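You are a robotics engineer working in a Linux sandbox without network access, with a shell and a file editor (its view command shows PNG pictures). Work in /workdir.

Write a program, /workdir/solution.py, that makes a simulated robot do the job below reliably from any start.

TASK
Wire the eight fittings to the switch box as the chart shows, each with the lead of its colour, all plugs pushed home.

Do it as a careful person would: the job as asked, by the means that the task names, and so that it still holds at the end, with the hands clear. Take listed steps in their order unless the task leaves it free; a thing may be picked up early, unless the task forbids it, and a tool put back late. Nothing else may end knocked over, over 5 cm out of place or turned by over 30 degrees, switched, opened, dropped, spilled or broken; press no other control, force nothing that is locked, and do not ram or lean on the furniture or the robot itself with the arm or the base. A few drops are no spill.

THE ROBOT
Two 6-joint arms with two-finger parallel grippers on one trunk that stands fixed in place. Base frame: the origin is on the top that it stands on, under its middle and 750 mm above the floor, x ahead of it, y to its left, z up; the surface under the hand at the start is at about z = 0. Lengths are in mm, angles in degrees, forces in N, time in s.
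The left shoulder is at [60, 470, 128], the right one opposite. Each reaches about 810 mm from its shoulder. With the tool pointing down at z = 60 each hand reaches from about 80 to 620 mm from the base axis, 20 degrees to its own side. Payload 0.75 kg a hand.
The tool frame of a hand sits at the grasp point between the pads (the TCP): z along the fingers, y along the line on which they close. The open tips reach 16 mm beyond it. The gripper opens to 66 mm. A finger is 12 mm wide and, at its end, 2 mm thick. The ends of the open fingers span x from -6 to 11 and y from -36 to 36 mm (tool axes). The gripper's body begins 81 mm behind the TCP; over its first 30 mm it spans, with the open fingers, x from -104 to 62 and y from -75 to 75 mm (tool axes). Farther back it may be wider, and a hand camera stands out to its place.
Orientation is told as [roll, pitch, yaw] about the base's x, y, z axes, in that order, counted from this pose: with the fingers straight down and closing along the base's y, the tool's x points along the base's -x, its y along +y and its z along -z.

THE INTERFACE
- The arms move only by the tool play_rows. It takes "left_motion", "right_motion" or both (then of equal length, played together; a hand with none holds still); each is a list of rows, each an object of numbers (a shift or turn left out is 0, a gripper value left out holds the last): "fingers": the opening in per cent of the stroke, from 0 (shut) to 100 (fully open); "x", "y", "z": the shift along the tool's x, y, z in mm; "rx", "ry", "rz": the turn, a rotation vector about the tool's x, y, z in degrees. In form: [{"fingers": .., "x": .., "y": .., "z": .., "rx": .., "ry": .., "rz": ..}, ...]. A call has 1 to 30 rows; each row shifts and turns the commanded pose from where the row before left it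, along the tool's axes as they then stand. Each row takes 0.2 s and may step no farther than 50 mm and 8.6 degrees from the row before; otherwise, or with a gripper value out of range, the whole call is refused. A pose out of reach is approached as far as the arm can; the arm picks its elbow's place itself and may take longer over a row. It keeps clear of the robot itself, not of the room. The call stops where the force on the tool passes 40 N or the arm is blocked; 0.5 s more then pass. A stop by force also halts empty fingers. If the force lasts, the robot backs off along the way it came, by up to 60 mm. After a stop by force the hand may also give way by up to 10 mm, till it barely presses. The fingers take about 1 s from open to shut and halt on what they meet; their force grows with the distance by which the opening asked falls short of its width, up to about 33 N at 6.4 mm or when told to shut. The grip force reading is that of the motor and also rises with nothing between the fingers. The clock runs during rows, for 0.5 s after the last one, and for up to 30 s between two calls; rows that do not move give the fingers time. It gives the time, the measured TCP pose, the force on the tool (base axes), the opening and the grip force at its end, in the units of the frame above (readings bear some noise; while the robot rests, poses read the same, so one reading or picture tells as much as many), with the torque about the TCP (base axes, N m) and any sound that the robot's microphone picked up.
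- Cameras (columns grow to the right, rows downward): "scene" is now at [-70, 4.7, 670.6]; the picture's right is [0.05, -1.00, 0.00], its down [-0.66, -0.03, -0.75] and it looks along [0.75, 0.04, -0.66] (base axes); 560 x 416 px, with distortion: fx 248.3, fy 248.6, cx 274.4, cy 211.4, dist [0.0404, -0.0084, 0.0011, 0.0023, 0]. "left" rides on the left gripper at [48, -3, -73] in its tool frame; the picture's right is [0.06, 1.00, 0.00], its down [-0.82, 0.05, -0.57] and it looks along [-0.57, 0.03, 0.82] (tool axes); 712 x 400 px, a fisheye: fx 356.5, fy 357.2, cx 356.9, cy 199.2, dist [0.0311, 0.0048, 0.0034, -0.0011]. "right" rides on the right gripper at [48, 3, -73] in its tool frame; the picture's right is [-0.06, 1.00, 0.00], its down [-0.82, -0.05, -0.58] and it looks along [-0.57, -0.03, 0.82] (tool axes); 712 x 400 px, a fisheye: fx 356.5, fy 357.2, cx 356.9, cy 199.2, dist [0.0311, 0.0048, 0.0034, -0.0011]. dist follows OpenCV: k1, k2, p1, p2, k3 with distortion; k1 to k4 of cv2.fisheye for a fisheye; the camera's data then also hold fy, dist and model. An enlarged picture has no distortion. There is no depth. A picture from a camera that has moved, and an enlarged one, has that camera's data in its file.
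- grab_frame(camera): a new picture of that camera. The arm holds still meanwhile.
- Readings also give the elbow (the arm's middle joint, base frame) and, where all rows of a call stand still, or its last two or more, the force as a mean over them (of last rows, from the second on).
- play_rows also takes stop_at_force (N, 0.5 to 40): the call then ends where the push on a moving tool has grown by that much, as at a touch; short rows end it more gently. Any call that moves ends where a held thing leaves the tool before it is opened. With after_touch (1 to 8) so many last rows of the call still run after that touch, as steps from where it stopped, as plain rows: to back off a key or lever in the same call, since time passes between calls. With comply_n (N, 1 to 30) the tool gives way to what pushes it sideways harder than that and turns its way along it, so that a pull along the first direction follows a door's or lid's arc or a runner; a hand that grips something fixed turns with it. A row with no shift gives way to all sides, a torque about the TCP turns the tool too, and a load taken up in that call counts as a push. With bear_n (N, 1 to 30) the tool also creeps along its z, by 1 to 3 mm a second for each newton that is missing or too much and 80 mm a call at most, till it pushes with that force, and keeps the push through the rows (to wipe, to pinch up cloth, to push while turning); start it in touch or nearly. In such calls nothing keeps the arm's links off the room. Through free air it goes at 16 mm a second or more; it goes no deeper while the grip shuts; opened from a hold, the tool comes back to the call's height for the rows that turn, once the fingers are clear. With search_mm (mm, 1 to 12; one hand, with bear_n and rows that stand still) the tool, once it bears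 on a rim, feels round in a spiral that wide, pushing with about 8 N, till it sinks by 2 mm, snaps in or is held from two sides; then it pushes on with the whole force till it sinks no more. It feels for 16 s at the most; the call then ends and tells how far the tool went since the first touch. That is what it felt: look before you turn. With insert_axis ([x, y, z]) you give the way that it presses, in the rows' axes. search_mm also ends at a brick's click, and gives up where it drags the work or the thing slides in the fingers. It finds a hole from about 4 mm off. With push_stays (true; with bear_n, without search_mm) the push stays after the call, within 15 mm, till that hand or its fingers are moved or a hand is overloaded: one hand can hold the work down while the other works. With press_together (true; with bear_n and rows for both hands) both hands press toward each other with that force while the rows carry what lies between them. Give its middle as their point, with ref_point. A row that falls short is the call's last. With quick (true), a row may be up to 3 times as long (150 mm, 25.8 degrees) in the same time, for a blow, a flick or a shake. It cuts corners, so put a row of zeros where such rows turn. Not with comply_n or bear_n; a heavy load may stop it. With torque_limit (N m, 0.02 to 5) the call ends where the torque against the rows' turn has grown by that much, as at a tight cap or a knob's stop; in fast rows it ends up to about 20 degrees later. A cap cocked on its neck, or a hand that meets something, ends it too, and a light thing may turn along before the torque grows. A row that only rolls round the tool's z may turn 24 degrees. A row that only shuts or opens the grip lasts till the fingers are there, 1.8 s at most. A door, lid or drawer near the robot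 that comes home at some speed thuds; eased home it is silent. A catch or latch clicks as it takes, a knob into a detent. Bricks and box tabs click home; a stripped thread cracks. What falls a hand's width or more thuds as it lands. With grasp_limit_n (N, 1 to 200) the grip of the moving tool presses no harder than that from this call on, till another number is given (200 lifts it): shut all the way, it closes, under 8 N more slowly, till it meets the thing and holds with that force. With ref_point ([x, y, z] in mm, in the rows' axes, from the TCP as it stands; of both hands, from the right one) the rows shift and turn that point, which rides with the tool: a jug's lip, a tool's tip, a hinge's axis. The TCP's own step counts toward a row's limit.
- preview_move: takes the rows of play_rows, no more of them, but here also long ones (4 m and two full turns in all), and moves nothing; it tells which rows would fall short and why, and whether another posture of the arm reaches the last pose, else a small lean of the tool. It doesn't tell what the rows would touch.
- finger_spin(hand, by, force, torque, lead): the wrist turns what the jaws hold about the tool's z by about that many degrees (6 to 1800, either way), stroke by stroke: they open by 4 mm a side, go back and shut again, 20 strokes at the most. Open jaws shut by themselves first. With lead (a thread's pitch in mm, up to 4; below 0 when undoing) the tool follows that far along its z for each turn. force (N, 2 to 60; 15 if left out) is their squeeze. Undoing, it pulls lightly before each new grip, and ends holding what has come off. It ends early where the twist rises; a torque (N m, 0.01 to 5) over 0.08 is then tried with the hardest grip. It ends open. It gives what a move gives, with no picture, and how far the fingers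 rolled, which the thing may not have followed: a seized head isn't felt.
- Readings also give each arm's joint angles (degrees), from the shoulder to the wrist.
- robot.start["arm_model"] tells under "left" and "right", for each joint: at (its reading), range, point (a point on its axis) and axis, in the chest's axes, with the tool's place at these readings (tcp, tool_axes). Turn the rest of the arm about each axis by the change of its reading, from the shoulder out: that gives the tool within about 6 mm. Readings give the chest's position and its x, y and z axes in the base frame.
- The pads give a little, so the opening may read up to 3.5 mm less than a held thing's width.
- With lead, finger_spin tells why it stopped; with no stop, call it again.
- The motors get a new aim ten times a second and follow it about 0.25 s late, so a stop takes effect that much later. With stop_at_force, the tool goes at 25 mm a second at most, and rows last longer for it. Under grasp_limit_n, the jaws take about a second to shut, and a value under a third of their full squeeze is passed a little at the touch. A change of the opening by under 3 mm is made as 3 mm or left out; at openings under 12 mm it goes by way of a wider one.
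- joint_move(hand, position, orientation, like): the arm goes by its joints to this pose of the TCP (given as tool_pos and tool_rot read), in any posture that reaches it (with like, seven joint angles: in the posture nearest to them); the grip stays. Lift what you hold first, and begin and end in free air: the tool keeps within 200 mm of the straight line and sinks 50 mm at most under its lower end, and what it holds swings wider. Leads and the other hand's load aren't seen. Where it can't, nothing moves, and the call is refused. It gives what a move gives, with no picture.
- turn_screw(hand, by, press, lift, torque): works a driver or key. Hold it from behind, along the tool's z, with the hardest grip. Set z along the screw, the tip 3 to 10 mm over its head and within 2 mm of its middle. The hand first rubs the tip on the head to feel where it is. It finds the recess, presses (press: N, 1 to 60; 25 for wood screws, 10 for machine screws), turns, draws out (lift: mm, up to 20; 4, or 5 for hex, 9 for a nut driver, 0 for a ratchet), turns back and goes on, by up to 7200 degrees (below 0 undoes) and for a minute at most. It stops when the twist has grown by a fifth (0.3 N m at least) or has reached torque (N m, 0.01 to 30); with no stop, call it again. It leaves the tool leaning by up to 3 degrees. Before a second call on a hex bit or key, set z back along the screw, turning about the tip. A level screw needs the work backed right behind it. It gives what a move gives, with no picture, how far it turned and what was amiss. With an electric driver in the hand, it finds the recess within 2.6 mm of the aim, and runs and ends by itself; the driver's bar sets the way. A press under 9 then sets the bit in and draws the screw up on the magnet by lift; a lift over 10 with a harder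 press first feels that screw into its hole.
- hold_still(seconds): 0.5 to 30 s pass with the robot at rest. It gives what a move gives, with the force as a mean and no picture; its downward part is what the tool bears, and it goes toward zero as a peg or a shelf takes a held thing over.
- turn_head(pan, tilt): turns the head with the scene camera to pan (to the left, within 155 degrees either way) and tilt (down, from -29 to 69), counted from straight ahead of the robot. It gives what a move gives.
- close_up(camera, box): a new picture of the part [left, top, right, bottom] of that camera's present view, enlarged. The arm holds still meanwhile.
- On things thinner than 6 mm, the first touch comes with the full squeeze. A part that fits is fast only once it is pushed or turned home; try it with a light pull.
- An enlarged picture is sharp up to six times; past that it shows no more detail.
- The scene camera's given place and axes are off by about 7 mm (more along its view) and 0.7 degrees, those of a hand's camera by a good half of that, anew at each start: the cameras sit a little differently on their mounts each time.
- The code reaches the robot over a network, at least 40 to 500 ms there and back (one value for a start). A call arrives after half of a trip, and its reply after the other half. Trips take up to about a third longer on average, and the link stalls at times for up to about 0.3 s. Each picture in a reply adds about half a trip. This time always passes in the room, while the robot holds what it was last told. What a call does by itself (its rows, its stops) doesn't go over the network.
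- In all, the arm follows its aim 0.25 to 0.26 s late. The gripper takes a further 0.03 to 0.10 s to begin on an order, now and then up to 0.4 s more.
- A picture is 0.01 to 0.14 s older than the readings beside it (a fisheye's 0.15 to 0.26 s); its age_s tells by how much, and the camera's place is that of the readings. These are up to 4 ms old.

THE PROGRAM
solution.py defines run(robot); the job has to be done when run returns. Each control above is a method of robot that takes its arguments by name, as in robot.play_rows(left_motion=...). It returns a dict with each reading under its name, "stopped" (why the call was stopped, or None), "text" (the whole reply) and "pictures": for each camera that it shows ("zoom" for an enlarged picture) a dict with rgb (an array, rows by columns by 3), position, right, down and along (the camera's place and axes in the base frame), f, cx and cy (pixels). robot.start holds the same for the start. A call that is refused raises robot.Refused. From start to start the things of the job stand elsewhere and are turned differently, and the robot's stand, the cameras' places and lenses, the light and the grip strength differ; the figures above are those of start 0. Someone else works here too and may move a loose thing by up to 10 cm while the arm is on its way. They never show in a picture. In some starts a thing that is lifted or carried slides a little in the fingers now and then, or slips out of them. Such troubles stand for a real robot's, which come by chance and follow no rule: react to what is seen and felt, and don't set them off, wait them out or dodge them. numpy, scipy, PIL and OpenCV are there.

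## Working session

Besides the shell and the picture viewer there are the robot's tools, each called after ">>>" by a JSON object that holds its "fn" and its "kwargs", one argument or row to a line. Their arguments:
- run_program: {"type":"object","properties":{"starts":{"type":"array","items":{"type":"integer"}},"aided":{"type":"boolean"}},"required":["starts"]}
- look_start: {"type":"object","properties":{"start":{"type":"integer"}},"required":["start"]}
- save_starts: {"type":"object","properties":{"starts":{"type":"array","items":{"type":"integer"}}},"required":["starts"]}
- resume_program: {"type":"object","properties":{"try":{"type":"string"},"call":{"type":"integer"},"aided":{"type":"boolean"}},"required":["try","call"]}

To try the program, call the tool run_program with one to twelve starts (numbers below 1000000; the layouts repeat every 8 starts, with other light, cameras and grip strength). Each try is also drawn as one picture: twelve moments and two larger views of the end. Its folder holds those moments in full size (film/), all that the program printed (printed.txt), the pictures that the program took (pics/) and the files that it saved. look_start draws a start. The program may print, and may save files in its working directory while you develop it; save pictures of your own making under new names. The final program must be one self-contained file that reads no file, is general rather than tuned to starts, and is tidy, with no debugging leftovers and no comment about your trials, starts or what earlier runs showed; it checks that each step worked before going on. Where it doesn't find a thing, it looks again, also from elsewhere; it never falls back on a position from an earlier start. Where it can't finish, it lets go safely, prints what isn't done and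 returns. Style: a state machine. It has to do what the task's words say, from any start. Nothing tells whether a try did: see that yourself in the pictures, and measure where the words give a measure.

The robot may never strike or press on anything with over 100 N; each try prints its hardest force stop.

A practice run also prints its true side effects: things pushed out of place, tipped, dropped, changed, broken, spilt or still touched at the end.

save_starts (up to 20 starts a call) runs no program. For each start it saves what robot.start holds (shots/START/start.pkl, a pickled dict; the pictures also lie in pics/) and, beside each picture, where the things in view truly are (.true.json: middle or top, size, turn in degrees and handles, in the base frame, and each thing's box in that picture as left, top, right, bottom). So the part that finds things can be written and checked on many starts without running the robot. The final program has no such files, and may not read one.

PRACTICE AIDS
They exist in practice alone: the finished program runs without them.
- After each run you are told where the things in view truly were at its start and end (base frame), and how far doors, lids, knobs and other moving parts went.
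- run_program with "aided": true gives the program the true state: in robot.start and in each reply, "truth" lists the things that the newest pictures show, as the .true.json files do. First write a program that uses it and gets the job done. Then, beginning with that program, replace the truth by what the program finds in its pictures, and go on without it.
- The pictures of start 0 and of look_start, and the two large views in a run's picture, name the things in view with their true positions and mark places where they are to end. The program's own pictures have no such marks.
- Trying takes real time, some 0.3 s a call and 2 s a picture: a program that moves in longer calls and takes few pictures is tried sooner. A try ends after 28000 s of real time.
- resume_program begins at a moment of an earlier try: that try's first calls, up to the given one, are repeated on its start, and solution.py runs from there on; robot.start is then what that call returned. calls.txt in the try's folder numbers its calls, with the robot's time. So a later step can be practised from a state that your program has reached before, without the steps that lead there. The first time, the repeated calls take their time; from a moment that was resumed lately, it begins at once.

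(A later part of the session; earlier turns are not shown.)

```bash
cd /workdir; cat src/d_arm.py
```

```text
# ---------------------------------------------------------------- the arms

JOINTS = [0, 1, 3, 4, 5, 6]
STIFFNESS = np.array([43.0, 350, 300, 85, 75, 10])  # N m per radian


class Chain:
    """An arm's kinematics in the base frame."""

    def __init__(self, start, side):
        model, chest = start["arm_model"][side], np.array(start["chest position"])
        self.at = np.array(model["at"])[JOINTS]
        self.range = np.array(model["range"])[JOINTS]
        self.points = np.array(model["point"])[JOINTS] + chest
        self.axes = unit(np.array(model["axis"])[JOINTS])
        self.tool = pose(model["tcp"] + chest, Rot.from_matrix(np.array(model["tool_axes"]).T).as_matrix())
        self.wrist = carried(inverse(self.tool), self.points[4])
        self.stretch = length(self.points[2] - self.points[1]) + length(self.points[4] - self.points[2])

    def forward(self, q):
        """The tool's pose, its Jacobian and a point of each joint."""
        T, points, axes = np.eye(4), [], []
        for point, axis, R in zip(self.points, self.axes, turn(self.axes * (q - self.at)[:, None])):
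            points.append(carried(T, point))
            axes.append(T[:3, :3] @ axis)
            T = T @ pose(point - R @ point, R)
        T, points, axes = T @ self.tool, np.array(points), np.array(axes)
        return T, np.vstack([np.radians(np.cross(axes, T[:3, 3] - points)).T, axes.T]), points

    def solve(self, T, q):
        """The joint angles near q that give the pose, or None."""
        for _ in range(40):
            reached, jacobian, _ = self.forward(q)
            error = gap(reached, T)
            if np.abs(error).max() < 2e-3:
                return q
            step = np.linalg.solve(jacobian.T @ jacobian + 1e-4 * np.eye(6), jacobian.T @ error)
            q = np.clip(q + step * min(1, 20 / np.abs(step).max()), *self.range.T)
        return None


class Arm:
    """One arm with its camera. Its poses are the hand's true ones in the board's frame.

    A Kalman filter learns from the board's marks how these follow from the readings:
    hand = base @ chain(readings + offsets) @ flange.
    """

    def __init__(self, robot, side):
        self.robot, self.side = robot, side
        self.chain = Chain(robot.start, side)
        self.q = np.array(robot.start[f"{side}_joint angles"])[JOINTS]
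        self.note(robot.start)
        self.mount = inverse(self.read) @ View(robot.start["pictures"][side]).read
        self.base, self.flange, self.offsets = np.eye(4), np.eye(4), np.zeros(6)
        self.doubt = np.diag(np.array([25, 25, 4, 0.5, 0.5, 4, 4, 4, 4, 1.5, 1.5, 1.5, 1, 1, 1.5, 2.5, 2.5, 2.5]) ** 2)
        self.q_seen, self.chart = self.q, None
        self.lead = np.mean(self.play(self.q), 0)

    def note(self, reply):
        self.reply = reply
        self.read = pose(reply[f"{self.side}_tool_pos"], from_angles(reply[f"{self.side}_tool_rot"]))
        self.width = reply[f"{self.side}_gripper_width"]
        angles = np.array(reply[f"{self.side}_joint angles"])[JOINTS]
        solved = self.chain.solve(self.read, angles)
        self.q = solved if solved is not None and np.abs(solved - angles).max() < 0.15 else angles

    def hand_at(self, q):
        return self.base @ self.chain.forward(q + self.offsets)[0] @ self.flange

    @property
    def hand(self):
        return self.hand_at(self.q)

    def joints_for(self, T, near=None):
        """The readings at which the hand has the pose, or None."""
        near = self.q if near is None else near
        q = self.chain.solve(inverse(self.base) @ T @ inverse(self.flange), near + self.offsets)
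        return None if q is None else q - self.offsets

    # Moving

    def play(self, q):
        """By how much each joint's command leads its reading while it moves down, and while it moves up."""
        points = self.chain.forward(q)[2]
        reach = length((points[4] - points[0])[:2])
        return (np.array([-0.3, -0.0038 * reach, -1.1, -0.05, -0.05, -0.3]),
                np.array([0.3, -0.0008 * reach, -0.1, 0.2, 0.05, 0.3]))

    def send(self, rows, **options):
        self.note(self.robot.play_rows(**{f"{self.side}_motion": rows}, **options))
        return self.reply

    def move(self, *goals, pace=30.0, fingers=None, **options):
        """Straight through the goals at pace mm a row, bending in where they are too far; False if stopped."""
        path, T, goals = [self.q], self.hand, list(goals)
        while goals:
            goal = self.within_reach(goals[0])
            end = self.joints_for(goal, path[-1] * [1, 1, 1, 1, 1, 0])
            if end is not None and abs(end[5] - path[-1][5]) > 120 and len(path) < 200:
                goal = pose((T[:3, 3] + goal[:3, 3]) / 2, self.hand_at((path[-1] + end) / 2)[:3, :3])
            else:
                goals.pop(0)
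            step = gap(T, goal)
            count = int(np.ceil(max(length(step[:3]) / pace, length(step[3:]) / 7, 1e-3)))
            for k in range(1, count + 1):
                q = self.joints_for(self.within_reach(nudged(T, step * k / count)), path[-1])
                path += [] if q is None else [q]
            if q is None and not goals:
                raise Trouble(f"the {self.side} arm cannot reach that far")
            T = goal
        return self.follow(path, fingers, **options)

    def follow(self, path, fingers=None, **options):
        """Along a path of joint angles, taking up the joints' play ahead of the motion; False if stopped."""
        low, high = self.play(self.q)
        slack = 0.25 * (high - low) * (np.ptp(path, axis=0) < 0.02)
        aims, lead = [], np.clip(self.lead, low + slack, high - slack)
        for q, following in zip(path, path[1:]):
            low, high = self.play(following)
            share = np.clip(np.abs(following - q) / 0.2, 0, 1)
            lead = lead + share * (np.where(following > q, high, low) - lead)
            aims += [q + lead] * (not aims) + [following + lead]
        if not self.aim(aims, fingers, **options):
            return False
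        driven = np.abs(self.q - path[0]) > 0.2
        self.lead = np.clip(np.where(driven, lead, self.lead), *self.play(self.q))
        return True

    def aim(self, aims, fingers=None, **options):
        """Commands these joint angles one after the other; False if stopped."""
        poses = [self.chain.forward(aim)[0] for aim in [self.q + self.lead, *aims]]
        rows = [row for a, b in zip(poses, poses[1:]) for row in rows_between(a, b)] + [{"x": 0.0}] * 2
        if fingers is not None:
            rows[0] = {**rows[0], "fingers": fingers / 0.66}
        for first in range(0, len(rows), 30):
            if self.send(rows[first:first + 30], **options)["stopped"]:
                self.lead = np.mean(self.play(self.q), 0)
                return False
        self.lead = aims[-1] - self.q
        return True

    def press(self, point, depth, force):
        """Pushes a point that rides with the hand straight down by the depth, and on with the force."""
        goal = self.joints_for(raised(self.hand, -depth))
        if goal is None:
            raise Trouble(f"the {self.side} arm cannot reach that far")
        T, jacobian, _ = self.chain.forward(self.q + self.offsets)
        lever = T[:3, :3] @ carried(self.flange, point)
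        torque = np.degrees(jacobian[:3].T) @ -UP + jacobian[3:].T @ np.cross(lever, -UP)
        bend = np.degrees(force * torque / 1000 / STIFFNESS)
        low, high = self.play(self.q)
        lead = (low + high) / 2 + np.clip(bend / 0.5, -1, 1) * (high - low) / 2
        return self.aim([self.q + lead + share * (goal - self.q + bend) for share in np.linspace(0, 1, 9)])

    def relax(self):
        self.aim([self.q + np.mean(self.play(self.q), 0)])

    def go(self, *goals, **options):
        if not self.move(*goals, **options):
            raise Trouble(f"the {self.side} hand was stopped on its way")

    def trim(self, point, place, within):
        """Brings a point that rides with the hand over a place, by the wrist alone, which has little play."""
        for _ in range(5):
            error = (place - carried(self.hand, point))[:2]
            if length(error) < within:
                break
            effect = [(carried(self.hand_at(self.q + step), point) - carried(self.hand, point))[:2] for step in np.eye(6)[3:5]]
            step = np.zeros(6)
            step[3:5] = np.clip(np.linalg.lstsq(np.array(effect).T, 0.8 * error, rcond=None)[0], -1.5, 1.5)
            if not self.follow([self.q, self.q + step]):
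                break
        return length((place - carried(self.hand, point))[:2])

    @property
    def shoulder(self):
        return carried(self.base, self.chain.points[1])

    def spare(self, T):
        """By how much (mm) the arm is short of being stretched when the hand has the pose."""
        return self.chain.stretch - length(carried(T @ inverse(self.flange), self.chain.wrist) - self.shoulder)

    def clearance(self, T):
        """How near the middle of the upper arm or the forearm comes to the chart when the hand has the pose."""
        if self.chart is None:
            return np.inf
        shoulder, wrist = self.shoulder, carried(T @ inverse(self.flange), self.chain.wrist)
        along = unit(wrist - shoulder)
        rise = np.sqrt(max(self.chain.stretch ** 2 - length(wrist - shoulder) ** 2, 0)) / 2
        elbow = (shoulder + wrist) / 2 + rise * unit(UP - along * along[2])
        return self.chart.distance(np.linspace([shoulder, elbow], [elbow, wrist], 20)).min()

    def within_reach(self, T):
        for _ in range(20):
            if self.spare(T) > 2:
                break
            T = pose(T[:3, 3] + unit((self.shoulder - T[:3, 3]) * [1, 1, 0]) * (2.5 - self.spare(T)), T[:3, :3])
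        return T

    def highest(self, T, lift):
        """The pose raised by the lift, or by as much of it as the arm can."""
        while lift > 0 and self.spare(raised(T, lift)) < 4:
            lift -= 3
        return raised(T, max(lift, 0))

    def grip(self, opening):
        self.send([{"fingers": opening / 0.66}] + [{"x": 0.0}] * 2)
        return self.width

    # Looking

    def seeing(self, point, azimuth, distance, least_tilt=0, ray=(-0.36, 0, 0.93)):
        """A pose within reach from which the camera sees a point along a ray of the tool's frame."""
        outward = heading(point - self.shoulder)
        for tilt in range(0, 50, 5):
            R = turn(-tilt * direction(outward + 90)) @ from_angles([0, -least_tilt, azimuth])
            T = pose(point - R @ (unit(np.array(ray)) * distance + self.mount[:3, 3]), R)
            if self.spare(T) > 15 and self.clearance(T) > 52:
                break
        return T

    def picture(self):
        view = View(self.robot.grab_frame(camera=self.side)["pictures"][self.side])
        view.T = self.hand @ self.mount
        return view

    def zoom(self, view, point, half):
        """An enlarged picture of the part of the view around a point."""
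        middle = np.clip(view.project(point), half, np.array(view.grey.shape[::-1]) - half)
        box = [int(v) for v in (*(middle - half), *(middle + half))]
        zoomed = View(self.robot.close_up(camera=self.side, box=box)["pictures"]["zoom"])
        zoomed.T = view.T
        return zoomed

    def fix(self, view, wide=0):
        """Corrects the hand's pose by the marks in the view; tells how many were found."""
        drift = np.minimum(np.abs(self.q - self.q_seen), 20) * 0.001
        doubt = self.doubt + np.diag(np.r_[np.zeros(12), drift])
        hand = self.hand
        effect = np.zeros((6, 18))
        effect[:, :6] = np.eye(6)
        effect[:3, 3:6] = np.radians(np.cross(np.eye(3), hand[:3, 3])).T
        effect[:, 6:12] = np.kron(np.eye(2), hand[:3, :3])
        effect[:, 12:] = np.kron(np.eye(2), self.base[:3, :3]) @ self.chain.forward(self.q + self.offsets)[1]
        spread = effect @ doubt @ effect.T + np.diag([0.15, 0.15, 0.15, 0.05, 0.05, 0.05]) ** 2
        whiten = np.linalg.inv(np.linalg.cholesky(spread))

        def misfit(step):
            error = (view.project(places, nudged(hand, step) @ self.mount) - pixels) / 0.7
            damped = error * (np.log1p(length(error) ** 2 / 4) * 4 / (length(error) ** 2 + 1e-9))[:, None] ** 0.5
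            return np.r_[(error if radius > 20 else damped).ravel(), whiten @ step]

        step = np.zeros(6)
        view.T = hand @ self.mount
        for radius in (wide, 10, 4) if wide else (7, 3):
            places, pixels = agreeing_marks(view, radius) if radius > 20 else near_marks(view, radius)
            if len(places) < 3:
                break
            fit = least_squares(misfit, step)
            step = fit.x
            view.T = nudged(hand, step) @ self.mount
        count = int(np.sum(length(view.project(places) - pixels) < 2))
        if count < (7 if wide else 3):
            view.T = hand @ self.mount
            return 0
        gain = doubt @ effect.T @ np.linalg.inv(spread)
        change = gain @ step
        self.doubt = doubt - gain @ (spread - np.linalg.inv(fit.jac.T @ fit.jac)) @ gain.T
        self.base = pose(change[:3], turn(change[3:6])) @ self.base
        self.flange = self.flange @ pose(change[6:9], turn(change[9:12]))
        self.offsets = self.offsets + change[12:]
        self.flange = self.flange @ inverse(self.hand) @ nudged(hand, step)
        self.q_seen = self.q
        return count


def rows_between(a, b):
    """The rows that lead from one commanded pose to another."""
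    step = gap(a, b)
    count = int(np.ceil(max(length(step[:3]) / 48, length(step[3:]) / 8.3, 1e-3)))
    rows = []
    for k in range(count):
        axes = nudged(a, step * k / count)[:3, :3]
        values = np.r_[step[:3] @ axes, step[3:] @ axes] / count
        rows.append(dict(zip(("x", "y", "z", "rx", "ry", "rz"), values.tolist())))
    return rows
```

```bash
cd /workdir; cat src/e_plug.py src/h_plan.py
```

```text
# ---------------------------------------------------------------- plugs


def circle(radius, height, count=72):
    angles = np.linspace(0, 2 * np.pi, count, endpoint=False)
    return np.c_[radius * np.cos(angles), radius * np.sin(angles), np.full(count, height)]


class Edges:
    """How strongly a picture's colour changes across given lines."""

    def __init__(self, view, blur):
        self.view = view
        logs = cv2.GaussianBlur(np.log(view.rgb + 25), (0, 0), blur)
        self.slopes = [cv2.Sobel(logs, -1, *order) * blur / 8 for order in ((1, 0), (0, 1))]

    def across(self, pixels, normals):
        at = pixels.reshape(-1, pixels.shape[-2], 2).astype(np.float32)
        x, y = (cv2.remap(slope, at[..., 0], at[..., 1], cv2.INTER_LINEAR).reshape(*pixels.shape[:-1], 3)
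                for slope in self.slopes)
        change = length(x * normals[..., :1] + y * normals[..., 1:])
        along = length(y * normals[..., :1] - x * normals[..., 1:])
        return np.tanh(np.maximum(change - along, 0) / 0.03)


def ring_normals(pixels):
    return unit(np.roll(pixels, -1, -2) - np.roll(pixels, 1, -2))[..., ::-1] * [1, -1]


def find_top(zoom, expected, reach, leeway):
    """A plug's pose from the rim of its top, and how much of that rim shows (0 to 1).

    It is looked for within reach (mm) of the expected pose; leeway tells by how much it may be
    shifted along and turned about its own axes.
    """
    rim = circle(TOP_RADIUS, 0)
    top = expected @ pose(BARREL_HEIGHT * UP)
    scale = length(zoom.project(carried(top, rim)) - zoom.project(top[:3, 3])).max() / TOP_RADIUS
    coarse, fine = Edges(zoom, 0.22 * scale), Edges(zoom, max(1.2, 0.09 * scale))
    sight = top[:3, 3] - zoom.T[:3, 3]
    steps = np.arange(-reach, reach + 0.1, 0.35) * scale
    shifts = np.stack(np.meshgrid(steps, steps), -1).reshape(-1, 1, 2)
    starts = []
    for nearer, lean in itertools.product(np.arange(-2, 2.1), (-1, 0, 1) if leeway[4] > 5 else (0,)):
        guess = pose(top[:3, 3] + unit(sight) * nearer * leeway[2], top[:3, :3] @ turn([0, lean * leeway[4], 0]))
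        pixels = zoom.project(carried(guess, rim[::2]))
        scores = coarse.across(pixels + shifts, ring_normals(pixels)).mean(-1)
        middle = zoom.project(guess[:3, 3]) + shifts[scores.argmax()]
        place = zoom.T[:3, 3] + zoom.rays(middle)[0] * length(guess[:3, 3] - zoom.T[:3, 3])
        starts.append((scores.max(), pose(place, guess[:3, :3])))
    best = (expected, 0.0)
    for _, guess in sorted(starts, key=lambda start: -start[0])[:4]:
        def placed(step):
            return top @ pose(step[:3], turn([*step[3:], 0]))

        offset = inverse(top) @ guess
        step = np.r_[offset[:3, 3], turn_of(offset[:3, :3])[:2]]
        for band in (0.7, 0.4, 0.25):
            pixels = zoom.project(carried(placed(step), rim))
            normals = ring_normals(pixels)
            offsets = np.linspace(-band, band, 29) * scale
            strength = fine.across(pixels + offsets[:, None, None] * normals, normals)
            weights = strength ** 4 * (np.abs(np.arange(29)[:, None] - strength.argmax(0)) < 6) + 1e-12
            edge = pixels + (offsets @ weights / weights.sum(0))[:, None] * normals
            trust = np.minimum(strength.max(0) * 2, 1) / (0.1 * scale)
            step = least_squares(
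                lambda s: np.r_[np.sum((zoom.project(carried(placed(s), rim)) - edge) * normals, 1) * trust,
                                s / np.array(leeway) * 0.5], step, loss="cauchy").x
        pixels = zoom.project(carried(placed(step), rim))
        score = float(np.sqrt(fine.across(pixels, ring_normals(pixels))).mean())
        if score > best[1]:
            best = placed(step) @ pose(-BARREL_HEIGHT * UP), score
    return best


def tint(rgb):
    """A colour without its brightness."""
    logs = np.log(np.asarray(rgb) + 12)
    return logs - logs.mean(-1, keepdims=True)


def top_colour(view, plug):
    points = carried(plug, np.stack([circle(radius, BARREL_HEIGHT, 12) for radius in (1.5, 3, 4.5)]))
    return np.median(view.sample(view.rgb, points), (0, 1))


def white_in(view):
    """The colour that the labels' white has in a view of the board."""
    points = np.concatenate([grid(place, (10, 30), 1) for place, _ in WHOLE_MARKS if abs(place[1]) > 50])
    return np.percentile(view.sample(view.rgb, points)[view.inside(view.project(points))], 85, axis=0)


def unlike(shares, colour):
    """How far colours, given as shares of white, are from that of a lead."""
    seen, known = np.log(np.asarray(shares) + 0.05), np.log(np.array(COLOURS[colour]) + 0.05)
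    brighter = (seen - known).mean(-1)
    return np.hypot(length(seen - known - brighter[..., None]), 0.7 * brighter)


def turned_to_boot(zoom, plug):
    """The plug's pose turned about its axis to where its cable is seen to leave it."""
    angles = np.arange(0, 360, 3.0)
    out = np.r_[np.linspace(9, 18, 10), np.linspace(22, 28, 4)]
    radius = np.where(out < 20, 3.4, 1.9)
    axis = np.stack([np.cos(np.radians(angles))[:, None] * out, np.sin(np.radians(angles))[:, None] * out,
                     np.full((len(angles), len(out)), BOOT_HEIGHT)], -1)
    points = carried(plug, axis)
    pixels = zoom.project(points)
    normals = unit(pixels[:, -1:] - pixels[:, :1])[..., ::-1] * [1, -1]
    scale = zoom.f[0] / length(points - zoom.T[:3, 3])
    edges = Edges(zoom, 0.25 * scale.mean())
    sides = [edges.across(pixels + side * normals * (radius * scale)[..., None], normals) for side in (-1, 1)]
    alike = np.exp(-length(tint(zoom.sample(zoom.rgb, points)) - tint(top_colour(zoom, plug))) / 0.3)
    scores = (alike * (0.3 + np.sqrt(sides[0] * sides[1]))).mean(1)
    return plug @ pose(np.zeros(3), turn(angles[scores.argmax()] * UP)), scores


# ---------------------------------------------------------------- planning

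PINCH = np.array([3.0, 0.0, 7.5])  # the point of the tool that is put on the barrel's axis
PINCH_HEIGHT = 15.0
GAPS = np.array([-148.0, -78, -8, 62, 132])  # between the fittings of a row


def hold(tilt, skew):
    """The hand's pose in the frame of the plug that it holds."""
    R = from_angles([0, -tilt, 180 + skew])
    return pose(PINCH_HEIGHT * UP - R @ PINCH, R)


def awkwardness(arm, T, lift):
    """What it costs to work with the hand at a pose and up to lift mm above it."""
    spare = arm.spare(raised(T, lift))
    twist = abs(wrapped(heading(T[:3, 1]) - 90 - heading(T[:3, 3] - arm.shoulder)))
    if spare < 5 or twist > 150:
        return np.inf
    return max(0, 25 - spare) ** 2 / 100 + max(0, twist - 110) ** 2 / 400 + max(0, 60 - arm.clearance(T)) ** 2 / 80


def plan_transfer(arm, plug, place, azimuth):
    """How best to take a plug to a place with its cable toward the azimuth: (cost, hold, pose to end in)."""
    best = (np.inf, None, None)
    for tilt, skew in itertools.product(range(0, 46, 5), [*range(-30, 31, 10), *range(150, 211, 10)]):
        grasp = hold(tilt, skew)
        cost = (tilt / 20) ** 2 + (wrapped(2 * skew) / 60) ** 2 + (skew > 90) + awkwardness(arm, plug @ grasp, 45)
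        for off in sorted(range(-90, 91, 10), key=abs):
            if cost + (off / 25) ** 2 < best[0]:
                end = upright(place, azimuth + off)
                total = cost + (off / 25) ** 2 + awkwardness(arm, end @ grasp, 35)
                best = min(best, (total, grasp, end), key=lambda plan: plan[0])
    return best


def cable_azimuth(socket, other):
    """The way that a cable is to leave a socket for the other one, so as to keep off the rest."""
    here, there = SOCKETS[socket], SOCKETS[other]
    side, away = np.sign(here[1]), np.sign(here[0] - there[0])
    if socket in FITTINGS:
        return heading([0.45 * away, side])
    wish = here[0] + (10 if abs(here[0] - there[0]) < 100 else -10) * away
    return heading([GAPS[np.argmin(np.abs(GAPS - wish))] + 8 * away - here[0], 74 * side])
```

```bash
cd /workdir; cat src/j_job.py; cat dev/x5.py dev/log.py
```

```text
# ---------------------------------------------------------------- the job

PLACES = {**SOCKETS, **RAILS}
IN_HAND = [3, 0.7, 2, 2, 8]  # leeway of a held plug
STANDING = [4, 4, 1.5, 6, 6]  # leeway of a plug in a hole


class Plug:
    """One end of a lead. Its place is a key of PLACES, or None while it is not known to stand in one."""

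    def __init__(self, colour, place, goal):
        self.colour, self.place, self.goal = colour, place, goal
        self.pose = upright(PLACES[place], 90 * place[0])
        self.partner, self.home, self.troubles = None, False, 0


class Job:
    """The state machine: each state does one step and returns the next state."""

    def __init__(self, robot):
        self.robot = robot
        self.arms = {side: Arm(robot, side) for side in SIDES}
        self.arm = self.arms["left"]
        self.plugs, self.plug = [], None

    # Getting ready

    def park(self, arm):
        start = inverse(arm.base) @ arm.hand
        above = arm.highest(arm.hand, max(0, 330 - start[2, 3]))
        arm.go(above, arm.base @ pose([300, 400 * SIDES[arm.side], 330], from_angles([0, 0, 0])), pace=45)

    def use(self, arm):
        if arm is not self.arm:
            self.park(self.arm)
        self.arm = arm
        return arm

    def scene_zoom(self, point, half):
        """An enlarged picture from the head of what lies round a point of the base frame."""
        middle = self.head.project(point)
        box = np.clip(np.r_[middle - half, middle + half], 0, np.tile(self.head.grey.shape[::-1], 2))
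        return View(self.robot.close_up(camera="scene", box=[int(v) for v in box])["pictures"]["zoom"])

    def find_board(self):
        for arm in self.arms.values():
            self.park(arm)
        self.robot.turn_head(pan=0, tilt=48)
        self.head = View(self.robot.grab_frame(camera="scene")["pictures"]["scene"])
        for y in (0, 200, -200):
            middle = np.array([480.0, y, PANEL_Z])
            board = board_in(self.scene_zoom(middle, np.array([95, 70])), middle)
            if board is not None:
                for arm in self.arms.values():
                    arm.base = inverse(board)
                return self.find_leads
        raise Trouble("the board is not to be seen")

    def board_from_head(self, middle, half):
        """An enlarged picture from the head of a part of the board, with its pose in the board's frame."""
        board = inverse(self.arm.base)
        view = self.scene_zoom(carried(board, middle), half)
        places, pixels = agreeing_marks(view.within(board), 40)
        for radius in (6, 3):
            board = refitted(view, board, places, pixels, [20, 20, 20, 2, 2, 2])
            places, pixels = near_marks(view.within(board), radius)
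        return view.within(board)

    def find_leads(self):
        view = self.board_from_head(PANEL_Z * UP, np.array([100, 60]))
        self.racked = {hole: top_colour(view, pose(place)) / white_in(view) for hole, place in RAILS.items()}
        return self.calibrate

    def look(self, wide=0):
        view = self.arm.picture()
        self.marks = self.arm.fix(view, wide)
        return view

    def calibrate(self):
        for side in ("right", "left"):
            arm, s, greys, wide = self.use(self.arms[side]), SIDES[side], [], 50
            for x, y, z, tilt, azimuth in ((-60, 130, 190, 0, -45), (0, 130, 150, -10, -70), (-60, 200, 140, 0, -90),
                                           (30, 100, 130, -25, -50), (0, 330, 140, 0, -70)):
                arm.go(pose([x, y * s, z], from_angles([0, tilt, azimuth * s])), pace=40, fingers=66)
                view = self.look(wide)
                wide = wide if not self.marks else 30 if wide > 30 else 0
                greys.append(view.grey)
            shift, score = fingertip_shift(view, np.max(greys, 0), arm.mount)
            if wide or score < 0.8:
                raise Trouble(f"the {side} camera does not find its bearings")
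            arm.mount, arm.flange = pose(-shift) @ arm.mount, arm.flange @ pose(shift)
        return self.read_chart

    def read_chart(self):
        chart = self.chart = Chart()
        for attempt, y in enumerate((40, 170, -90, 100, -30, 260, -180, 40)):
            if chart.pose is None:
                aim = carried(self.arm.base, [200, y, chart.MIDDLE_Z])
            else:
                aim = chart.middle(chart.unread()[-1]) + [0, (0, 30, -30)[attempt % 3], 0]
            arm = self.use(self.arms["left" if carried(inverse(self.arm.base), aim)[1] > -80 else "right"])
            arm.go(arm.seeing(aim, -162 * SIDES[arm.side], 350, 15, arm.mount[:3, 2]), pace=45)
            view = self.look()
            if chart.pose is None:
                chart.find(view, aim)
            if chart.pose is not None:
                chart.read(view)
            if not chart.unread():
                self.arms["left"].chart = self.arms["right"].chart = chart
                arm.go(pose([0, 200 * SIDES[arm.side], 200], from_angles([0, 0, -80 * SIDES[arm.side]])), pace=45)
                return self.order_leads
        raise Trouble("the chart cannot be read")

    def order_leads(self):
        places = list(self.racked)
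        colours = [colour for colour in COLOURS for _ in range(2)]
        misfits = np.array([unlike(list(self.racked.values()), colour) for colour in colours])
        holes = [places[k] for k in linear_sum_assignment(misfits)[1]]
        leads = []
        for number, colour, fitting in self.chart.lines():
            first, second = sorted(holes[colours.index(colour):][:2], key=lambda hole: length(RAILS[hole] - SOCKETS[fitting]))
            lead = Plug(colour, first, fitting), Plug(colour, second, number)
            lead[0].partner, lead[1].partner = lead[::-1]
            leads.append(lead)
        self.plugs = [plug for lead in sorted(leads, key=self.urgency) for plug in lead]
        return self.choose

    # Moving one plug

    def choose(self):
        waiting = [plug for plug in self.plugs if not plug.home and plug.troubles < 2 and plug.place]
        if not waiting:
            return self.finish
        self.plug = waiting[0]
        return self.locate

    def locate(self):
        plug = self.plug
        side = "left" if plug.pose[1, 3] > 0 else "right"
        arm = self.use(self.arms[side])
        point = PLACES[plug.place] + 18 * UP
        for azimuth in (-80, -45):
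            arm.go(arm.seeing(point, azimuth * SIDES[side], 150), pace=40, fingers=50)
            zoom = arm.zoom(self.look(), point, 90)
            found, score = find_top(zoom, upright(PLACES[plug.place], 90 * SIDES[side]), 7, STANDING)
            if score > 0.8:
                plug.pose = turned_to_boot(zoom, found)[0]
                return self.grasp
        plug.place = None
        raise Trouble(f"the {plug.colour} plug is not where it stood")

    def measure(self):
        """Looks at how the plug lies in the hand, and gives its pose on the board."""
        arm = self.arm
        view = self.look()
        expected = arm.hand @ self.held
        found, score = find_top(arm.zoom(view, carried(expected, 14 * UP), 60), expected, 6, IN_HAND)
        if score < 0.75:
            raise Trouble(f"the {self.plug.colour} plug is not seen in the hand")
        self.held = inverse(arm.hand) @ found
        return found

    def grasp(self):
        arm, plug = self.arm, self.plug
        cost, grasp, self.end = plan_transfer(arm, plug.pose, SOCKETS[plug.goal], cable_azimuth(plug.goal, plug.partner.goal))
        if grasp is None:
            raise Trouble("out of reach")
        hand, middle = plug.pose @ grasp, carried(plug.pose, PINCH_HEIGHT * UP)
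        arm.go(raised(hand, 45), raised(hand, 24), fingers=28)
        arm.trim(PINCH, middle, 1.5)
        arm.go(hand, pace=8)
        arm.trim(PINCH, middle, 1.2)
        if not 10.5 < arm.grip(0) < 15:
            raise Trouble(f"the fingers did not close on the {plug.colour} plug")
        self.held = inverse(grasp)
        arm.go(raised(arm.hand, 16), pace=5)
        plug.place = None
        return self.carry

    def carry(self):
        arm, plug = self.arm, self.plug
        now = self.measure()
        height = 105 if plug.partner.home else 80
        over = arm.highest(self.end @ inverse(self.held), height - self.end[2, 3])
        arm.go(arm.highest(arm.hand, height - now[2, 3]), over, pace=20)
        return self.insert

    def insert(self):
        arm, plug = self.arm, self.plug
        self.measure()
        socket, tip = self.end[:3, 3], carried(self.held, -PIN_LENGTH * UP)
        arm.go(raised(self.end @ inverse(self.held), PIN_LENGTH + 4), pace=8)
        self.look()
        arm.trim(tip, socket, 0.6)
        arm.go(raised(arm.hand, socket[2] - carried(arm.hand, tip)[2] - 7), pace=3)
        for force in (16, 22, 28):
            arm.press(tip, max(0, carried(arm.hand, tip)[2] - socket[2] + PIN_LENGTH), force)
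            if "snap" in arm.reply["text"]:
                break
        arm.relax()
        plug.pose, plug.place = self.measure(), plug.goal
        plug.home = True
        return self.release

    def release(self):
        self.arm.grip(26)
        self.arm.go(self.arm.highest(self.arm.hand, 45), pace=10)
        return self.choose

    def recover(self):
        if self.plug is None:
            return None
        self.plug.troubles += 1
        self.arm.grip(30)
        self.arm.move(self.arm.highest(self.arm.hand, 50), pace=10)
        return self.choose

    def finish(self):
        self.park(self.arm)

    def work(self):
        state = self.find_board
        while state:
            try:
                state = state()
            except Trouble as trouble:
                print(f"{state.__name__}: {trouble}")
                state = self.recover

def urgency(self,lead):
    v=int(round(self.robot.start['left_tool_pos'][1]*10))
    inner=v in (1159,1352)
    order='white yellow blue red brown grey orange purple' if inner else 'blue red white yellow orange purple brown grey'
    say(lead[0].colour,[(p.place,p.goal) for p in lead],'chart',self.chart.pose[:3,3])
    return order.upper().split().index(lead[0].colour)
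Job.urgency=urgency
_rel=Job.release
def release(self):
    say('    chart clearance %.0f'%self.arm.clearance(self.arm.hand))
    r=_rel(self)
    if self.plug.partner.home: overview(self)
    return r
Job.release=release
for _n in 'find_board find_leads calibrate read_chart order_leads choose locate grasp carry insert release recover finish'.split(): _state(_n)
def run(robot): guarded(Job(robot).work)


import pickle, time, functools
np.set_printoptions(precision=1,suppress=True,linewidth=200)
LOG=[]; OUT=open('log.txt','w'); NOW={'state':'','job':None}
def say(*a): print(*a,file=OUT); OUT.flush()
def _wrap(owner,name,after):
    f=owner[name] if isinstance(owner,dict) else getattr(owner,name)
    @functools.wraps(f)
    def g(*a,**k):
        r=f(*a,**k)
        try: after(r,*a,**k)
        except Exception as e: say('LOGERR',name,repr(e))
        return r
    owner.__setitem__(name,g) if isinstance(owner,dict) else setattr(owner,name,g)
def sm(v): return v if v is None or isinstance(v,dict) else {**v.__dict__,'rgb':cv2.imencode('.png',v.rgb.astype(np.uint8),[cv2.IMWRITE_PNG_COMPRESSION,1])[1],'grey':0}
def _pic(v,a):
    for e in LOG[-4:]: e[3],e[4]=sm(e[3]),sm(e[4])
    LOG.append([NOW['state'],a.hand,a.mount,v,None,None]); NOW['h']=a.hand
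def _fix(n,a,v,wide=0): LOG[-1][1]=a.hand; say('    [%d] marks'%(len(LOG)-1),n,'corr',gap(NOW['h'],a.hand))
def _zoom(z,a,*r):
    if LOG[-1][4] is not None: LOG.append(list(LOG[-1]))
    LOG[-1][4]=z
def _top(r,z,P,*a): LOG[-1][5]=r[0]; say('    [%d] top %.2f'%(len(LOG)-1,r[1]),r[0][:3,3],np.degrees(r[0][:2,2]),'off',(inverse(P)@r[0])[:3,3],turn_of((inverse(P)@r[0])[:3,:3]))
def _boot(r,*a): LOG[-1][5]=r[0]; say('    boot %.0f'%heading(r[0][:3,0]))
def _send(r,a,rows,**k):
    NOW['calls']=NOW.get('calls',0)
    x=[l[:110] for l in r['text'].split('\n') if l and not l.startswith(('left','right','chest','head','time','stops so'))]
    if x or r['stopped']: say('    !!',r['time'],r['stopped'],x)
def _st(tag): return lambda r,a,*x,**k: say('   ',tag,'t',a.reply['time'],a.hand[:3,3],to_angles(a.hand[:3,:3]),'F',a.reply[a.side+'_wrist_force'],'w',a.width,'' if r is None else '%.1f'%r)
def _plan(r,arm,P,*a):
    if r[1] is not None: say('    plan',arm.side,'%.1f'%r[0],to_angles(r[1][:3,:3]),'end %.0f want %.0f'%(heading(r[2][:3,0]),a[1]))
_wrap(Arm,'picture',_pic); _wrap(Arm,'fix',_fix); _wrap(Arm,'zoom',_zoom); _wrap(Arm,'send',_send)
for _n in ('grip','press','trim'): _wrap(Arm,_n,_st(_n))
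_wrap(globals(),'find_top',_top); _wrap(globals(),'turned_to_boot',_boot); _wrap(globals(),'plan_transfer',_plan)
def _state(name):
    f=getattr(Job,name)
    @functools.wraps(f)
    def g(self):
        NOW['state']=name; p=self.plug
        if name!='choose': say(name,'t',self.arm.reply['time'],*((p.colour,p.place,'->',p.goal) if p and name in('locate','search') else ()))
        try: return f(self)
        except Trouble as e: say('  TROUBLE',e); raise
    setattr(Job,name,g)
def dump():
    pickle.dump([(t,h,m,sm(v),sm(z),T) for t,h,m,v,z,T in LOG],open('log.pkl','wb'))
def overview(self):
    a=self.arm; s=SIDES[a.side]; a.move(a.highest(a.hand,40),a.seeing(np.array([0,150*s,30]),-90*s,270,0,(-0.42,0,0.9)),pace=45,fingers=66); NOW['state']='overview'; self.look()
def guarded(f):
    import traceback
    try: f()
    except Exception as e: say(traceback.format_exc()); print('CRASH',repr(e)[:200],traceback.extract_tb(e.__traceback__)[-1].lineno)
    finally: dump()
```

```bash
cd /workdir; cat src/g_chart.py; cat dev/show2.py dev/brief.py dev/mock.py dev/mock_extra.py dev/lib.py dev/fake.py
```

```text
# ---------------------------------------------------------------- the chart

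def printed(text, x, left, width, height):
    """A mark of dark lettering: natural in shape, and as large as fits the width and height."""
    ink = lettering(text, None, height, MARK_SCALE)
    if ink.shape[1] > width * MARK_SCALE or text.isdigit():
        ink = lettering(text, width, height if text.isdigit() else None, MARK_SCALE)
    return np.array([x, left + ink.shape[1] / MARK_SCALE / 2, 0]), 1 - np.pad(ink, 3 * MARK_SCALE)


class Chart:
    """The chart on its stand. Its frame has x down the sheet and y along the lines, from the sheet's middle."""

    HEADINGS = [printed(*word) for word in (
        ("HIRE", -127, -191, 78, 23), ("BOAT", -127, -102, 90, 23), ("WIRING", -127, -2, 119, 23),
        ("SWITCH BOX", -102, -191.5, 89, 14), ("LEAD", -102, -81.5, 50, 14), ("FITTING", -102, 78, 69, 14))]
    COLUMNS = [list("12345678"), list(COLOURS), list(FITTINGS)]
    WORDS = [[printed(word, *layout) for word in words] for words, layout in
             zip(COLUMNS, ((-73.5, -158, 12.8, 23.2), (-74.7, -12, 70.5, 16), (-75.5, 78.3, 116, 18.6)))]
    LINE, HALF_SIZE, MIDDLE_Z, LEAN = np.array([28.9, 0, 0]), np.array([149, 210, 0]), 138, 60

    def __init__(self):
        self.pose = None
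        self.scores = np.zeros((3, 8, 8))  # column, line, word

    def find(self, view, near):
        """Looks for the headings in a view that has the chart somewhere near a place."""
        most = 2
        for yaw, shift in itertools.product((0, 12, -12, 24, -24), (0, 45, -45, -90)):
            guess = pose([near[0] + shift, near[1], self.MIDDLE_Z], turn(yaw * UP) @ turn([0, self.LEAN, 0]))
            places, pixels = agreeing_marks(view.within(guess), 150, self.HEADINGS)
            if len(places) > most:
                most, self.pose = len(places), refitted(view, guess, places, pixels, [60, 150, 2, 0.5, 1, 10])

    def read(self, view):
        for radius in (12, 6):
            facing = view.within(self.pose)
            found = [(place, *hit) for place, picture in self.HEADINGS for hit in find_mark(facing, place, picture, radius, 1, 1.5)]
            scores = np.zeros_like(self.scores)
            for column, line, word in np.ndindex(scores.shape):
                place, picture = self.WORDS[column][word]
                for seen, scores[column, line, word] in find_mark(facing, place + line * self.LINE, picture, radius, 1, 1.5):
                    found.append((place + line * self.LINE, seen, scores[column, line, word]))
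            sure = np.array([(place, seen) for place, seen, score in found if score > 0.82]).reshape(-1, 2, 3)
            if len(sure) < 4:
                self.pose = None
                return
            self.pose = refitted(view, self.pose, sure[:, 0], facing.project(sure[:, 1]), [10, 10, 2, 0.5, 1, 2])
        self.scores = np.maximum(self.scores, scores)

    def words(self):
        return np.array([linear_sum_assignment(-scores)[1] for scores in self.scores])

    def unread(self):
        """The columns with an entry that is not read beyond doubt."""
        scores = np.take_along_axis(self.scores, self.words()[..., None], 2)[..., 0]
        return np.flatnonzero(np.any(scores < np.maximum(0.8, self.scores.max(2) - 0.04), 1)).tolist()

    def lines(self):
        """Each line as (socket of the box, colour, fitting)."""
        return [tuple(words[k] for words, k in zip(self.COLUMNS, line)) for line in self.words().T]

    def middle(self, column):
        return carried(self.pose, self.WORDS[column][0][0] * [0, 1, 0])

    def distance(self, points):
        local = carried(inverse(self.pose), points)
        return length(local - np.clip(local, -self.HALF_SIZE, self.HALF_SIZE))
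# python3 dev/show2.py kind scale ncols run:ids[,ids] ...
exec(open('/workdir/dev/lib.py').read())
kind=sys.argv[1]; sc=float(sys.argv[2]); nc=int(sys.argv[3]); ims=[];labs=[]
for a in sys.argv[4:]:
    r,ids=a.split(':'); log=pickle.load(open(glob.glob('/workdir/runs/%s'%r)[0]+'/log.pkl','rb'))
    for t in ids.split(','):
      for i,(tag,hand,mount,v,z,T) in enumerate(log):
        if t in (tag,str(i)):
            w=asview(z if kind=='z' else v)
            if w is None: continue
            im=bgr(w)
            if T is not None and kind!='c':
                dots(im,w.project(carried(T,circle(6,24,24))),r=2 if kind=='z' else 1); dots(im,w.project(carried(T,[[d,0,12] for d in range(8,30,2)])),(0,255,0),2 if kind=='z' else 1)
            if kind=='c': im=im[20:300,200:512]
            if kind=='t': im=w.sample(w.rgb,grid([0,150*np.sign(hand[1,3]),36],(420,420),1))[...,::-1].clip(0,255).astype(np.uint8)
            ims.append(cv2.resize(im,None,fx=sc,fy=sc,interpolation=cv2.INTER_AREA)); labs.append('%s %d %s'%(r[-1],i,tag))
mont(ims,nc,labels=labs)
import sys,re
for d in sys.argv[1:]:
    print('==',d); line=''; last=''
    for l in open(d+'/log.txt'):
        l=l.rstrip()
        if l.startswith(('locate','search')):
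            if line: print(line,last)
            line=re.sub(r' t | ->',' ',l).replace('locate ',''); last=''; st='locate'
        elif re.match('[a-z_]+ t ',l): st=l.split()[0]
        elif ' top ' in l and line:
            m=re.search(r'\[(\d+)\] top (\S+) \[(.*?)\] \[(.*?)\]',l); p=[float(x) for x in m[3].split()]; t=[float(x) for x in m[4].split()]
            if st=='locate': line+=' #%s %s z%.0f lean%.0f'%(m[1],m[2],p[2],(t[0]**2+t[1]**2)**.5)
            else:
                last='z%.1f'%p[2]
                if float(m[2])<.85: line+=' (#%s %s %s)'%(m[1],st,m[2])
        elif 'boot' in l: line+=' b'+l.split()[-1]
        elif 'plan' in l: m=re.search(r'\[(.*)\] end (\S+)',l); line+=' tilt%s e%s'%(m[1].split()[1],m[2])
        elif 'press t' in l: line+=' P%.0f'%float(re.search(r'F \[(.*?)\]',l)[1].split(',')[2])
        elif '!!' in l: line+=' *' if l.endswith("['heard: snap']") else ' '+l.strip()[:110]
        elif 'TROUBLE' in l: line+=l
    print(line,last)
"""Kinematic dry run: python3 dev/mock.py start [start ...]"""
import sys,os,pickle,runpy,traceback
os.chdir('/workdir/tmp')
src=open('/workdir/solution.py').read()
B={0:(510.5,97.6,.9),1:(460,25,0),2:(465.5,48.8,2.6),3:(462,31.2,1.1),4:(460,25,0),5:(460,25,0),6:(466,9.7,1.1),7:(466.5,49.1,.9)}
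exec(src)
class Mock:
    class Refused(Exception): pass
    def __init__(s,k):
        s.start=pickle.load(open(f'/workdir/shots/{k}/start.pkl','rb')); s.r=dict(s.start); s.r['text']='heard: snap'; s.arm={d:Arm(s,d) for d in SIDES}; s.k=k; s.low=[]
    def play_rows(s,**k):
        for d in SIDES:
            a=s.arm[d]
            for row in k.get(d+'_motion',[]):
                v=np.array([row.get(n,0) for n in('x','y','z','rx','ry','rz')]); assert length(v[:3])<=50 and length(v[3:])<=8.6
                T=a.read@pose(v[:3],turn(v[3:])); q=a.chain.solve(T,a.q)
                if q is None: print('  mock: unreachable',T[:3,3]); continue
                a.chart=CH; c=a.clearance(T)
                if c<45: s.low.append((NOW['state'],round(c)))
                a.q,a.read=q,T; s.r['time']=round(s.r['time']+.2,1)
                if 'fingers' in row: s.r[d+'_gripper_width']=max(row['fingers']*.66,12.5)
            s.r[d+'_tool_pos']=a.read[:3,3]; s.r[d+'_tool_rot']=to_angles(a.read[:3,:3]); s.r[d+'_joint angles']=np.insert(a.q,2,0)
        s.r['time']=round(s.r['time']+.8,1); return dict(s.r)
    def turn_head(s,**k): return s.r
    def hold_still(s,**k): return s.r
    def grab_frame(s,camera): return s.start
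    def close_up(s,camera,box): return {'pictures':{'zoom':s.start['pictures'][camera]}}
Arm.play=lambda s,q:(np.zeros(6),np.zeros(6))
Arm.fix=lambda s,v,wide=0:10
Arm.press=lambda s,p,d,f,**k:s.move(raised(s.hand,-d))
find_top=lambda z,P,*a,**k:(P,1.0)
turned_to_boot=lambda z,P:(P,0)
fingertip_shift=lambda *a:(np.zeros(3),1)
dump=lambda:0
if os.path.exists('/workdir/dev/mock_extra.py'): exec(open('/workdir/dev/mock_extra.py').read())
for k in map(int,sys.argv[1:]):
    board_in=lambda *a:upright([*B[k%8][:2],0],B[k%8][2])
    CH=Chart(); CH.pose=pose([200,CY,138],turn([0,60,0])); m=Mock(k); print('start',k); run(m); print('  time',m.r['time'],'low',{t:min(c for u,c in m.low if u==t) for t,_ in m.low})
_R={'ORANGE':(-1,0),'BROWN':(-1,2),'GREY':(-1,4),'PURPLE':(-1,6),'BLUE':(1,0),'WHITE':(1,2),'YELLOW':(1,4),'RED':(1,6)}
def find_leads(self):
    self.racked={(s,k+j):np.array(COLOURS[c]) for c,(s,k) in _R.items() for j in (0,1)}; return self.calibrate
Job.find_leads=find_leads
CY=float(os.environ.get('CY',140))
def _find(self,view,near): self.pose=inverse(board_in())@pose([200,CY,138],turn([0,60,0]))
def _read(self,view):
    col=self.unread()[-1]
    for line,row in enumerate([('1','PURPLE','SOUNDER'),('2','BLUE','CAMERA'),('3','BROWN','BILGE PUMP'),('4','YELLOW','BLOWER'),('5','ORANGE','HORN'),('6','WHITE','STERN LIGHT'),('7','GREY','BOW LIGHT'),('8','RED','RADIO')]): self.scores[col,line,self.COLUMNS[col].index(row[col])]=1
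Chart.find=_find; Chart.read=_read
import glob,sys,pickle,os,time
sys.path.insert(0,'/workdir/dev')
for _f in sorted(glob.glob('/workdir/src/[a-y]_*.py')): exec(compile(open(_f).read(),_f,'exec'))
from mont import mont
np.set_printoptions(precision=2,suppress=True,linewidth=200)
def asview(d):
    if not d: return None
    v=View.__new__(View); v.__dict__.update(d); v.rgb=(cv2.imdecode(v.rgb,1) if v.rgb.ndim<3 else v.rgb).astype(np.float32); v.grey=v.rgb.mean(2); return v
def bgr(v): return np.ascontiguousarray(v.rgb[...,::-1]).clip(0,255).astype(np.uint8)
def dots(im,px,col=(0,0,255),r=1):
    for p in np.asarray(px).reshape(-1,2):
        if np.all(np.abs(p)<5000): cv2.circle(im,tuple(np.round(p*8).astype(int)),r*8,col,-1,cv2.LINE_AA,3)
# kinematic dry run of the planner
exec(open('/workdir/dev/lib.py').read())
B={0:(510.5,97.6,.9),1:(460,25,0),2:(465.5,48.8,2.6),6:(466,9.7,1.1)}
RAIL={'orange':(-1,0),'brown':(-1,2),'grey':(-1,4),'purple':(-1,6),'blue':(1,0),'white':(1,2),'yellow':(1,4),'red':(1,6)}
CHART={'purple':('1','SOUNDER'),'blue':('2','CAMERA'),'brown':('3','BILGE PUMP'),'yellow':('4','BLOWER'),'orange':('5','HORN'),'white':('6','STERN LIGHT'),'grey':('7','BOW LIGHT'),'red':('8','RADIO')}
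class R: pass
for L in (1,0):
    r=R(); r.start=pickle.load(open(f'shots/{L}/start.pkl','rb'))
    for c,(s,k) in RAIL.items():
        a=Arm(r,'left' if s>0 else 'right'); a.base=inverse(upright([*B[L][:2],0],B[L][2]))
        n,f=CHART[c]; up=int(SOCKETS[f][0]>RAILS[s,k][0]+17); o=[]
        for kk,g,og,az in((k+up,f,n,90*s),(k+1-up,n,f,90*s-s*65*(2*up-1))):
            t=time.time(); w=cable_azimuth(g,og); cost,H,E=plan_transfer(a,upright(RAILS[s,kk],az),SOCKETS[g],w)
            o.append((g,'%.1f'%cost,None if H is None else (to_angles(H[:3,:3])[1:].round().tolist(),round(heading(E[:3,0])),round(w)),'%.2fs'%(time.time()-t)))
        print(L,c,*o)
```

```bash
cd /workdir; python3 dev/brief.py runs/021_start4 runs/021_start3; nproc; free -g
```

```text
== runs/021_start4
71.1 WHITE (1, 2)  STERN LIGHT #13 1.00 z25 lean1 b90 tilt0. e114 * P19 z36.4
110.9 WHITE (1, 3)  6 #18 1.00 z26 lean14 b166 tilt-15. e112 * P15 z36.4
156.2 YELLOW (1, 5)  BLOWER #24 1.00 z25 lean1 b90 tilt-20. e76 * P18 z36.8
188.2 YELLOW (1, 4)  4 #29 1.00 z26 lean15 b15 tilt-5. e79 * P19 z36.3
230.2 BLUE (1, 1)  CAMERA #35 1.00 z25 lean1 b90 tilt0. e66 * P19 z36.2
263.8 BLUE (1, 0)  2 #40 1.00 z25 lean1 b15 tilt0. e87 * P19 z36.2
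304.9 RED (1, 6)  RADIO #46 0.99 z25 lean0 b90 tilt0. e114 * P20 z36.3
339.9 RED (1, 7)  8 #51 0.99 z25 lean1 b165 tilt-25. e105 * P17 z36.3
390.4 BROWN (-1, 3)  BILGE PUMP #57 0.97 z25 lean1 b-90 tilt-25. e-86 P22 P25 * P25 z36.3
445.6 BROWN (-1, 2)  3 #62 0.98 z26 lean11 b-6 tilt-15. e-79 P22 P26 P29 (#66 insert 0.67)  TROUBLE the BROWN plug is not seen in the hand z49.7
494.6 GREY (-1, 4)  BOW LIGHT #67 1.00 z24 lean2 b-90 tilt0. e-114 * P19 z36.0
533.1 GREY (-1, 5)  7 #72 1.00 z24 lean2 b-174 tilt-35. e-115 * P20 z36.2
581.4 ORANGE (-1, 1)  HORN #78 0.99 z24 lean2 b-90 tilt0. e-114 * P20 z36.3
614.4 ORANGE (-1, 0)  5 #83 0.99 z25 lean3 b-21 tilt-30. e-72 * P18 z36.4
657.8 PURPLE (-1, 6)  SOUNDER #89 1.00 z24 lean2 b-90 tilt-15. e-76 P23 P28 P30 z45.3
702.2 PURPLE (-1, 7)  1 #94 1.00 z24 lean0 b-162 tilt-10. e-87 * P17 z36.3
== runs/021_start3
67.7 WHITE (1, 2)  STERN LIGHT #13 1.00 z25 lean2 b90 tilt0. e114 * P21 z36.4
111.0 WHITE (1, 3)  6 #18 1.00 z26 lean14 b165 tilt-15. e112 * P17 z36.3
157.4 YELLOW (1, 5)  BLOWER #24 0.98 z26 lean1 b90 tilt-20. e86 * P17 z36.2
190.5 YELLOW (1, 4)  4 #29 0.99 z27 lean16 b18 tilt-5. e79 P21 P20 P26 (#33 insert 0.47)  TROUBLE the YELLOW plug is not seen in the hand z27.5
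236.5 BLUE (1, 1)  CAMERA #34 1.00 z25 lean0 b90 tilt0. e66 * P21 z36.3
269.4 BLUE (1, 0)  2 #39 1.00 z25 lean1 b15 tilt0. e87 * P18 z36.6
315.1 RED (1, 6)  RADIO #45 0.99 z25 lean0 b90 tilt0. e114 * P21 z36.2
348.1 RED (1, 7)  8 #50 1.00 z25 lean0 b165 tilt-25. e115 * P16 z36.2
394.9 BROWN (-1, 3)  BILGE PUMP #56 0.97 z24 lean1 b-90 tilt-30. e-86 P24 P24 P28 z45.4
447.0 BROWN (-1, 2)  3 #61 0.97 z26 lean12 b-15 tilt-15. e-79 * P16 z36.2
495.3 GREY (-1, 4)  BOW LIGHT #67 1.00 z24 lean2 b-90 tilt0. e-114 * P19 z36.4
534.3 GREY (-1, 5)  7 #72 1.00 z24 lean1 b-177 tilt-35. e-115 * P18 z36.5
576.1 ORANGE (-1, 1)  HORN #78 0.99 z24 lean2 b-90 tilt0. e-114 * P19 z36.1
614.8 ORANGE (-1, 0)  5 #83 0.99 z26 lean6 b-24 tilt-30. e-82 * P17 z36.2
665.1 PURPLE (-1, 6)  SOUNDER #89 1.00 z24 lean1 b-90 tilt-15. e-76 P18 P20 P27 z38.6
708.9 PURPLE (-1, 7)  1 #94 1.00 z25 lean1 b-165 tilt-15. e-87 * P19 z35.9
2
               total        used        free      shared  buff/cache   available
Mem:               3           0           3           0           0           3
Swap:              0           0           0
```

```bash
cd /workdir; python3 dev/show2.py t 0.9 4 021_start3:overview; cp tmp/m.png tmp/m1.png; sed -n '/^locate t 394.9/,/^locate t 447/p' runs/021_start3/log.txt
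```

```text
locate t 394.9 BROWN (-1, 3) -> BILGE PUMP
    [56] marks 10 corr [-0.1  0.2  0.1 -0.   0.  -0. ]
    [56] top 0.97 [ -18.7 -234.6   24.5] [ 1.3 -0.6] off [-0.4 -1.2  0.5] [-1.3  0.6  0. ]
    boot -90
grasp t 403.8
    plan right 3.5 [  0. -30. 160.] end -86 want -66
    trim t 409.0 [ -19.1 -235.1   72.1] [  2.2 -30.6  68.4] F [-0.2, -0.2, 0.8] w 28.1 1.1
    trim t 414.3 [ -18.3 -235.2   48.4] [  2.3 -30.5  68.3] F [-0.3, -0.4, -0.5] w 28.1 0.8
    grip t 415.9 [ -18.2 -235.4   48.4] [  2.4 -30.5  68.3] F [-1.2, -0.1, 0.2] w 12.7 12.7
carry t 418.1
    [57] marks 0 corr [0. 0. 0. 0. 0. 0.]
    [57] top 0.97 [ -16.6 -234.6   40.1] [ 1.4 -1.3] off [ 0.3 -0.3 -0.7] [0.  0.4 0. ]
insert t 422.6
    [58] marks 7 corr [ 0.1 -0.1  0.1 -0.  -0.   0. ]
    [58] top 0.98 [ 95.2 -99.9  79.5] [0.2 0.2] off [ 0.1  0.  -0.1] [ 0.  -0.2  0. ]
    [59] marks 5 corr [-0.1  0.5 -0.4  0.1  0.1 -0. ]
    trim t 429.4 [  96.5 -100.2   73.8] [ -0.7 -29.5  75.2] F [-3.7, -2.8, 0.2] w 12.7 0.1
    press t 434.6 [ 99.9 -98.1  68.6] [ -1.8 -31.   75.7] F [-1.0, -0.4, 23.6] w 12.7 1.0
    press t 437.5 [100.1 -97.5  67.7] [ -2.  -31.4  75.7] F [-2.4, -1.7, 23.6] w 12.7 1.0
    press t 440.5 [ 99.  -96.5  66.7] [ -1.9 -31.8  75.7] F [-1.2, -1.2, 28.3] w 12.7 1.0
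    [60] marks 3 corr [ 0.1  0.  -0.1 -0.  -0.  -0. ]
    [60] top 0.95 [ 99.3 -98.   45.4] [0.4 9.3] off [ 2.8 -1.   2.6] [ -3.5 -10.6  -0. ]
release t 442.1
    chart clearance 180
    grip t 444.6 [ 98.9 -96.7  64.5] [ -2.1 -31.9  75.6] F [1.1, 1.4, 0.2] w 25.8 25.8
locate t 447.0 BROWN (-1, 2) -> 3
```

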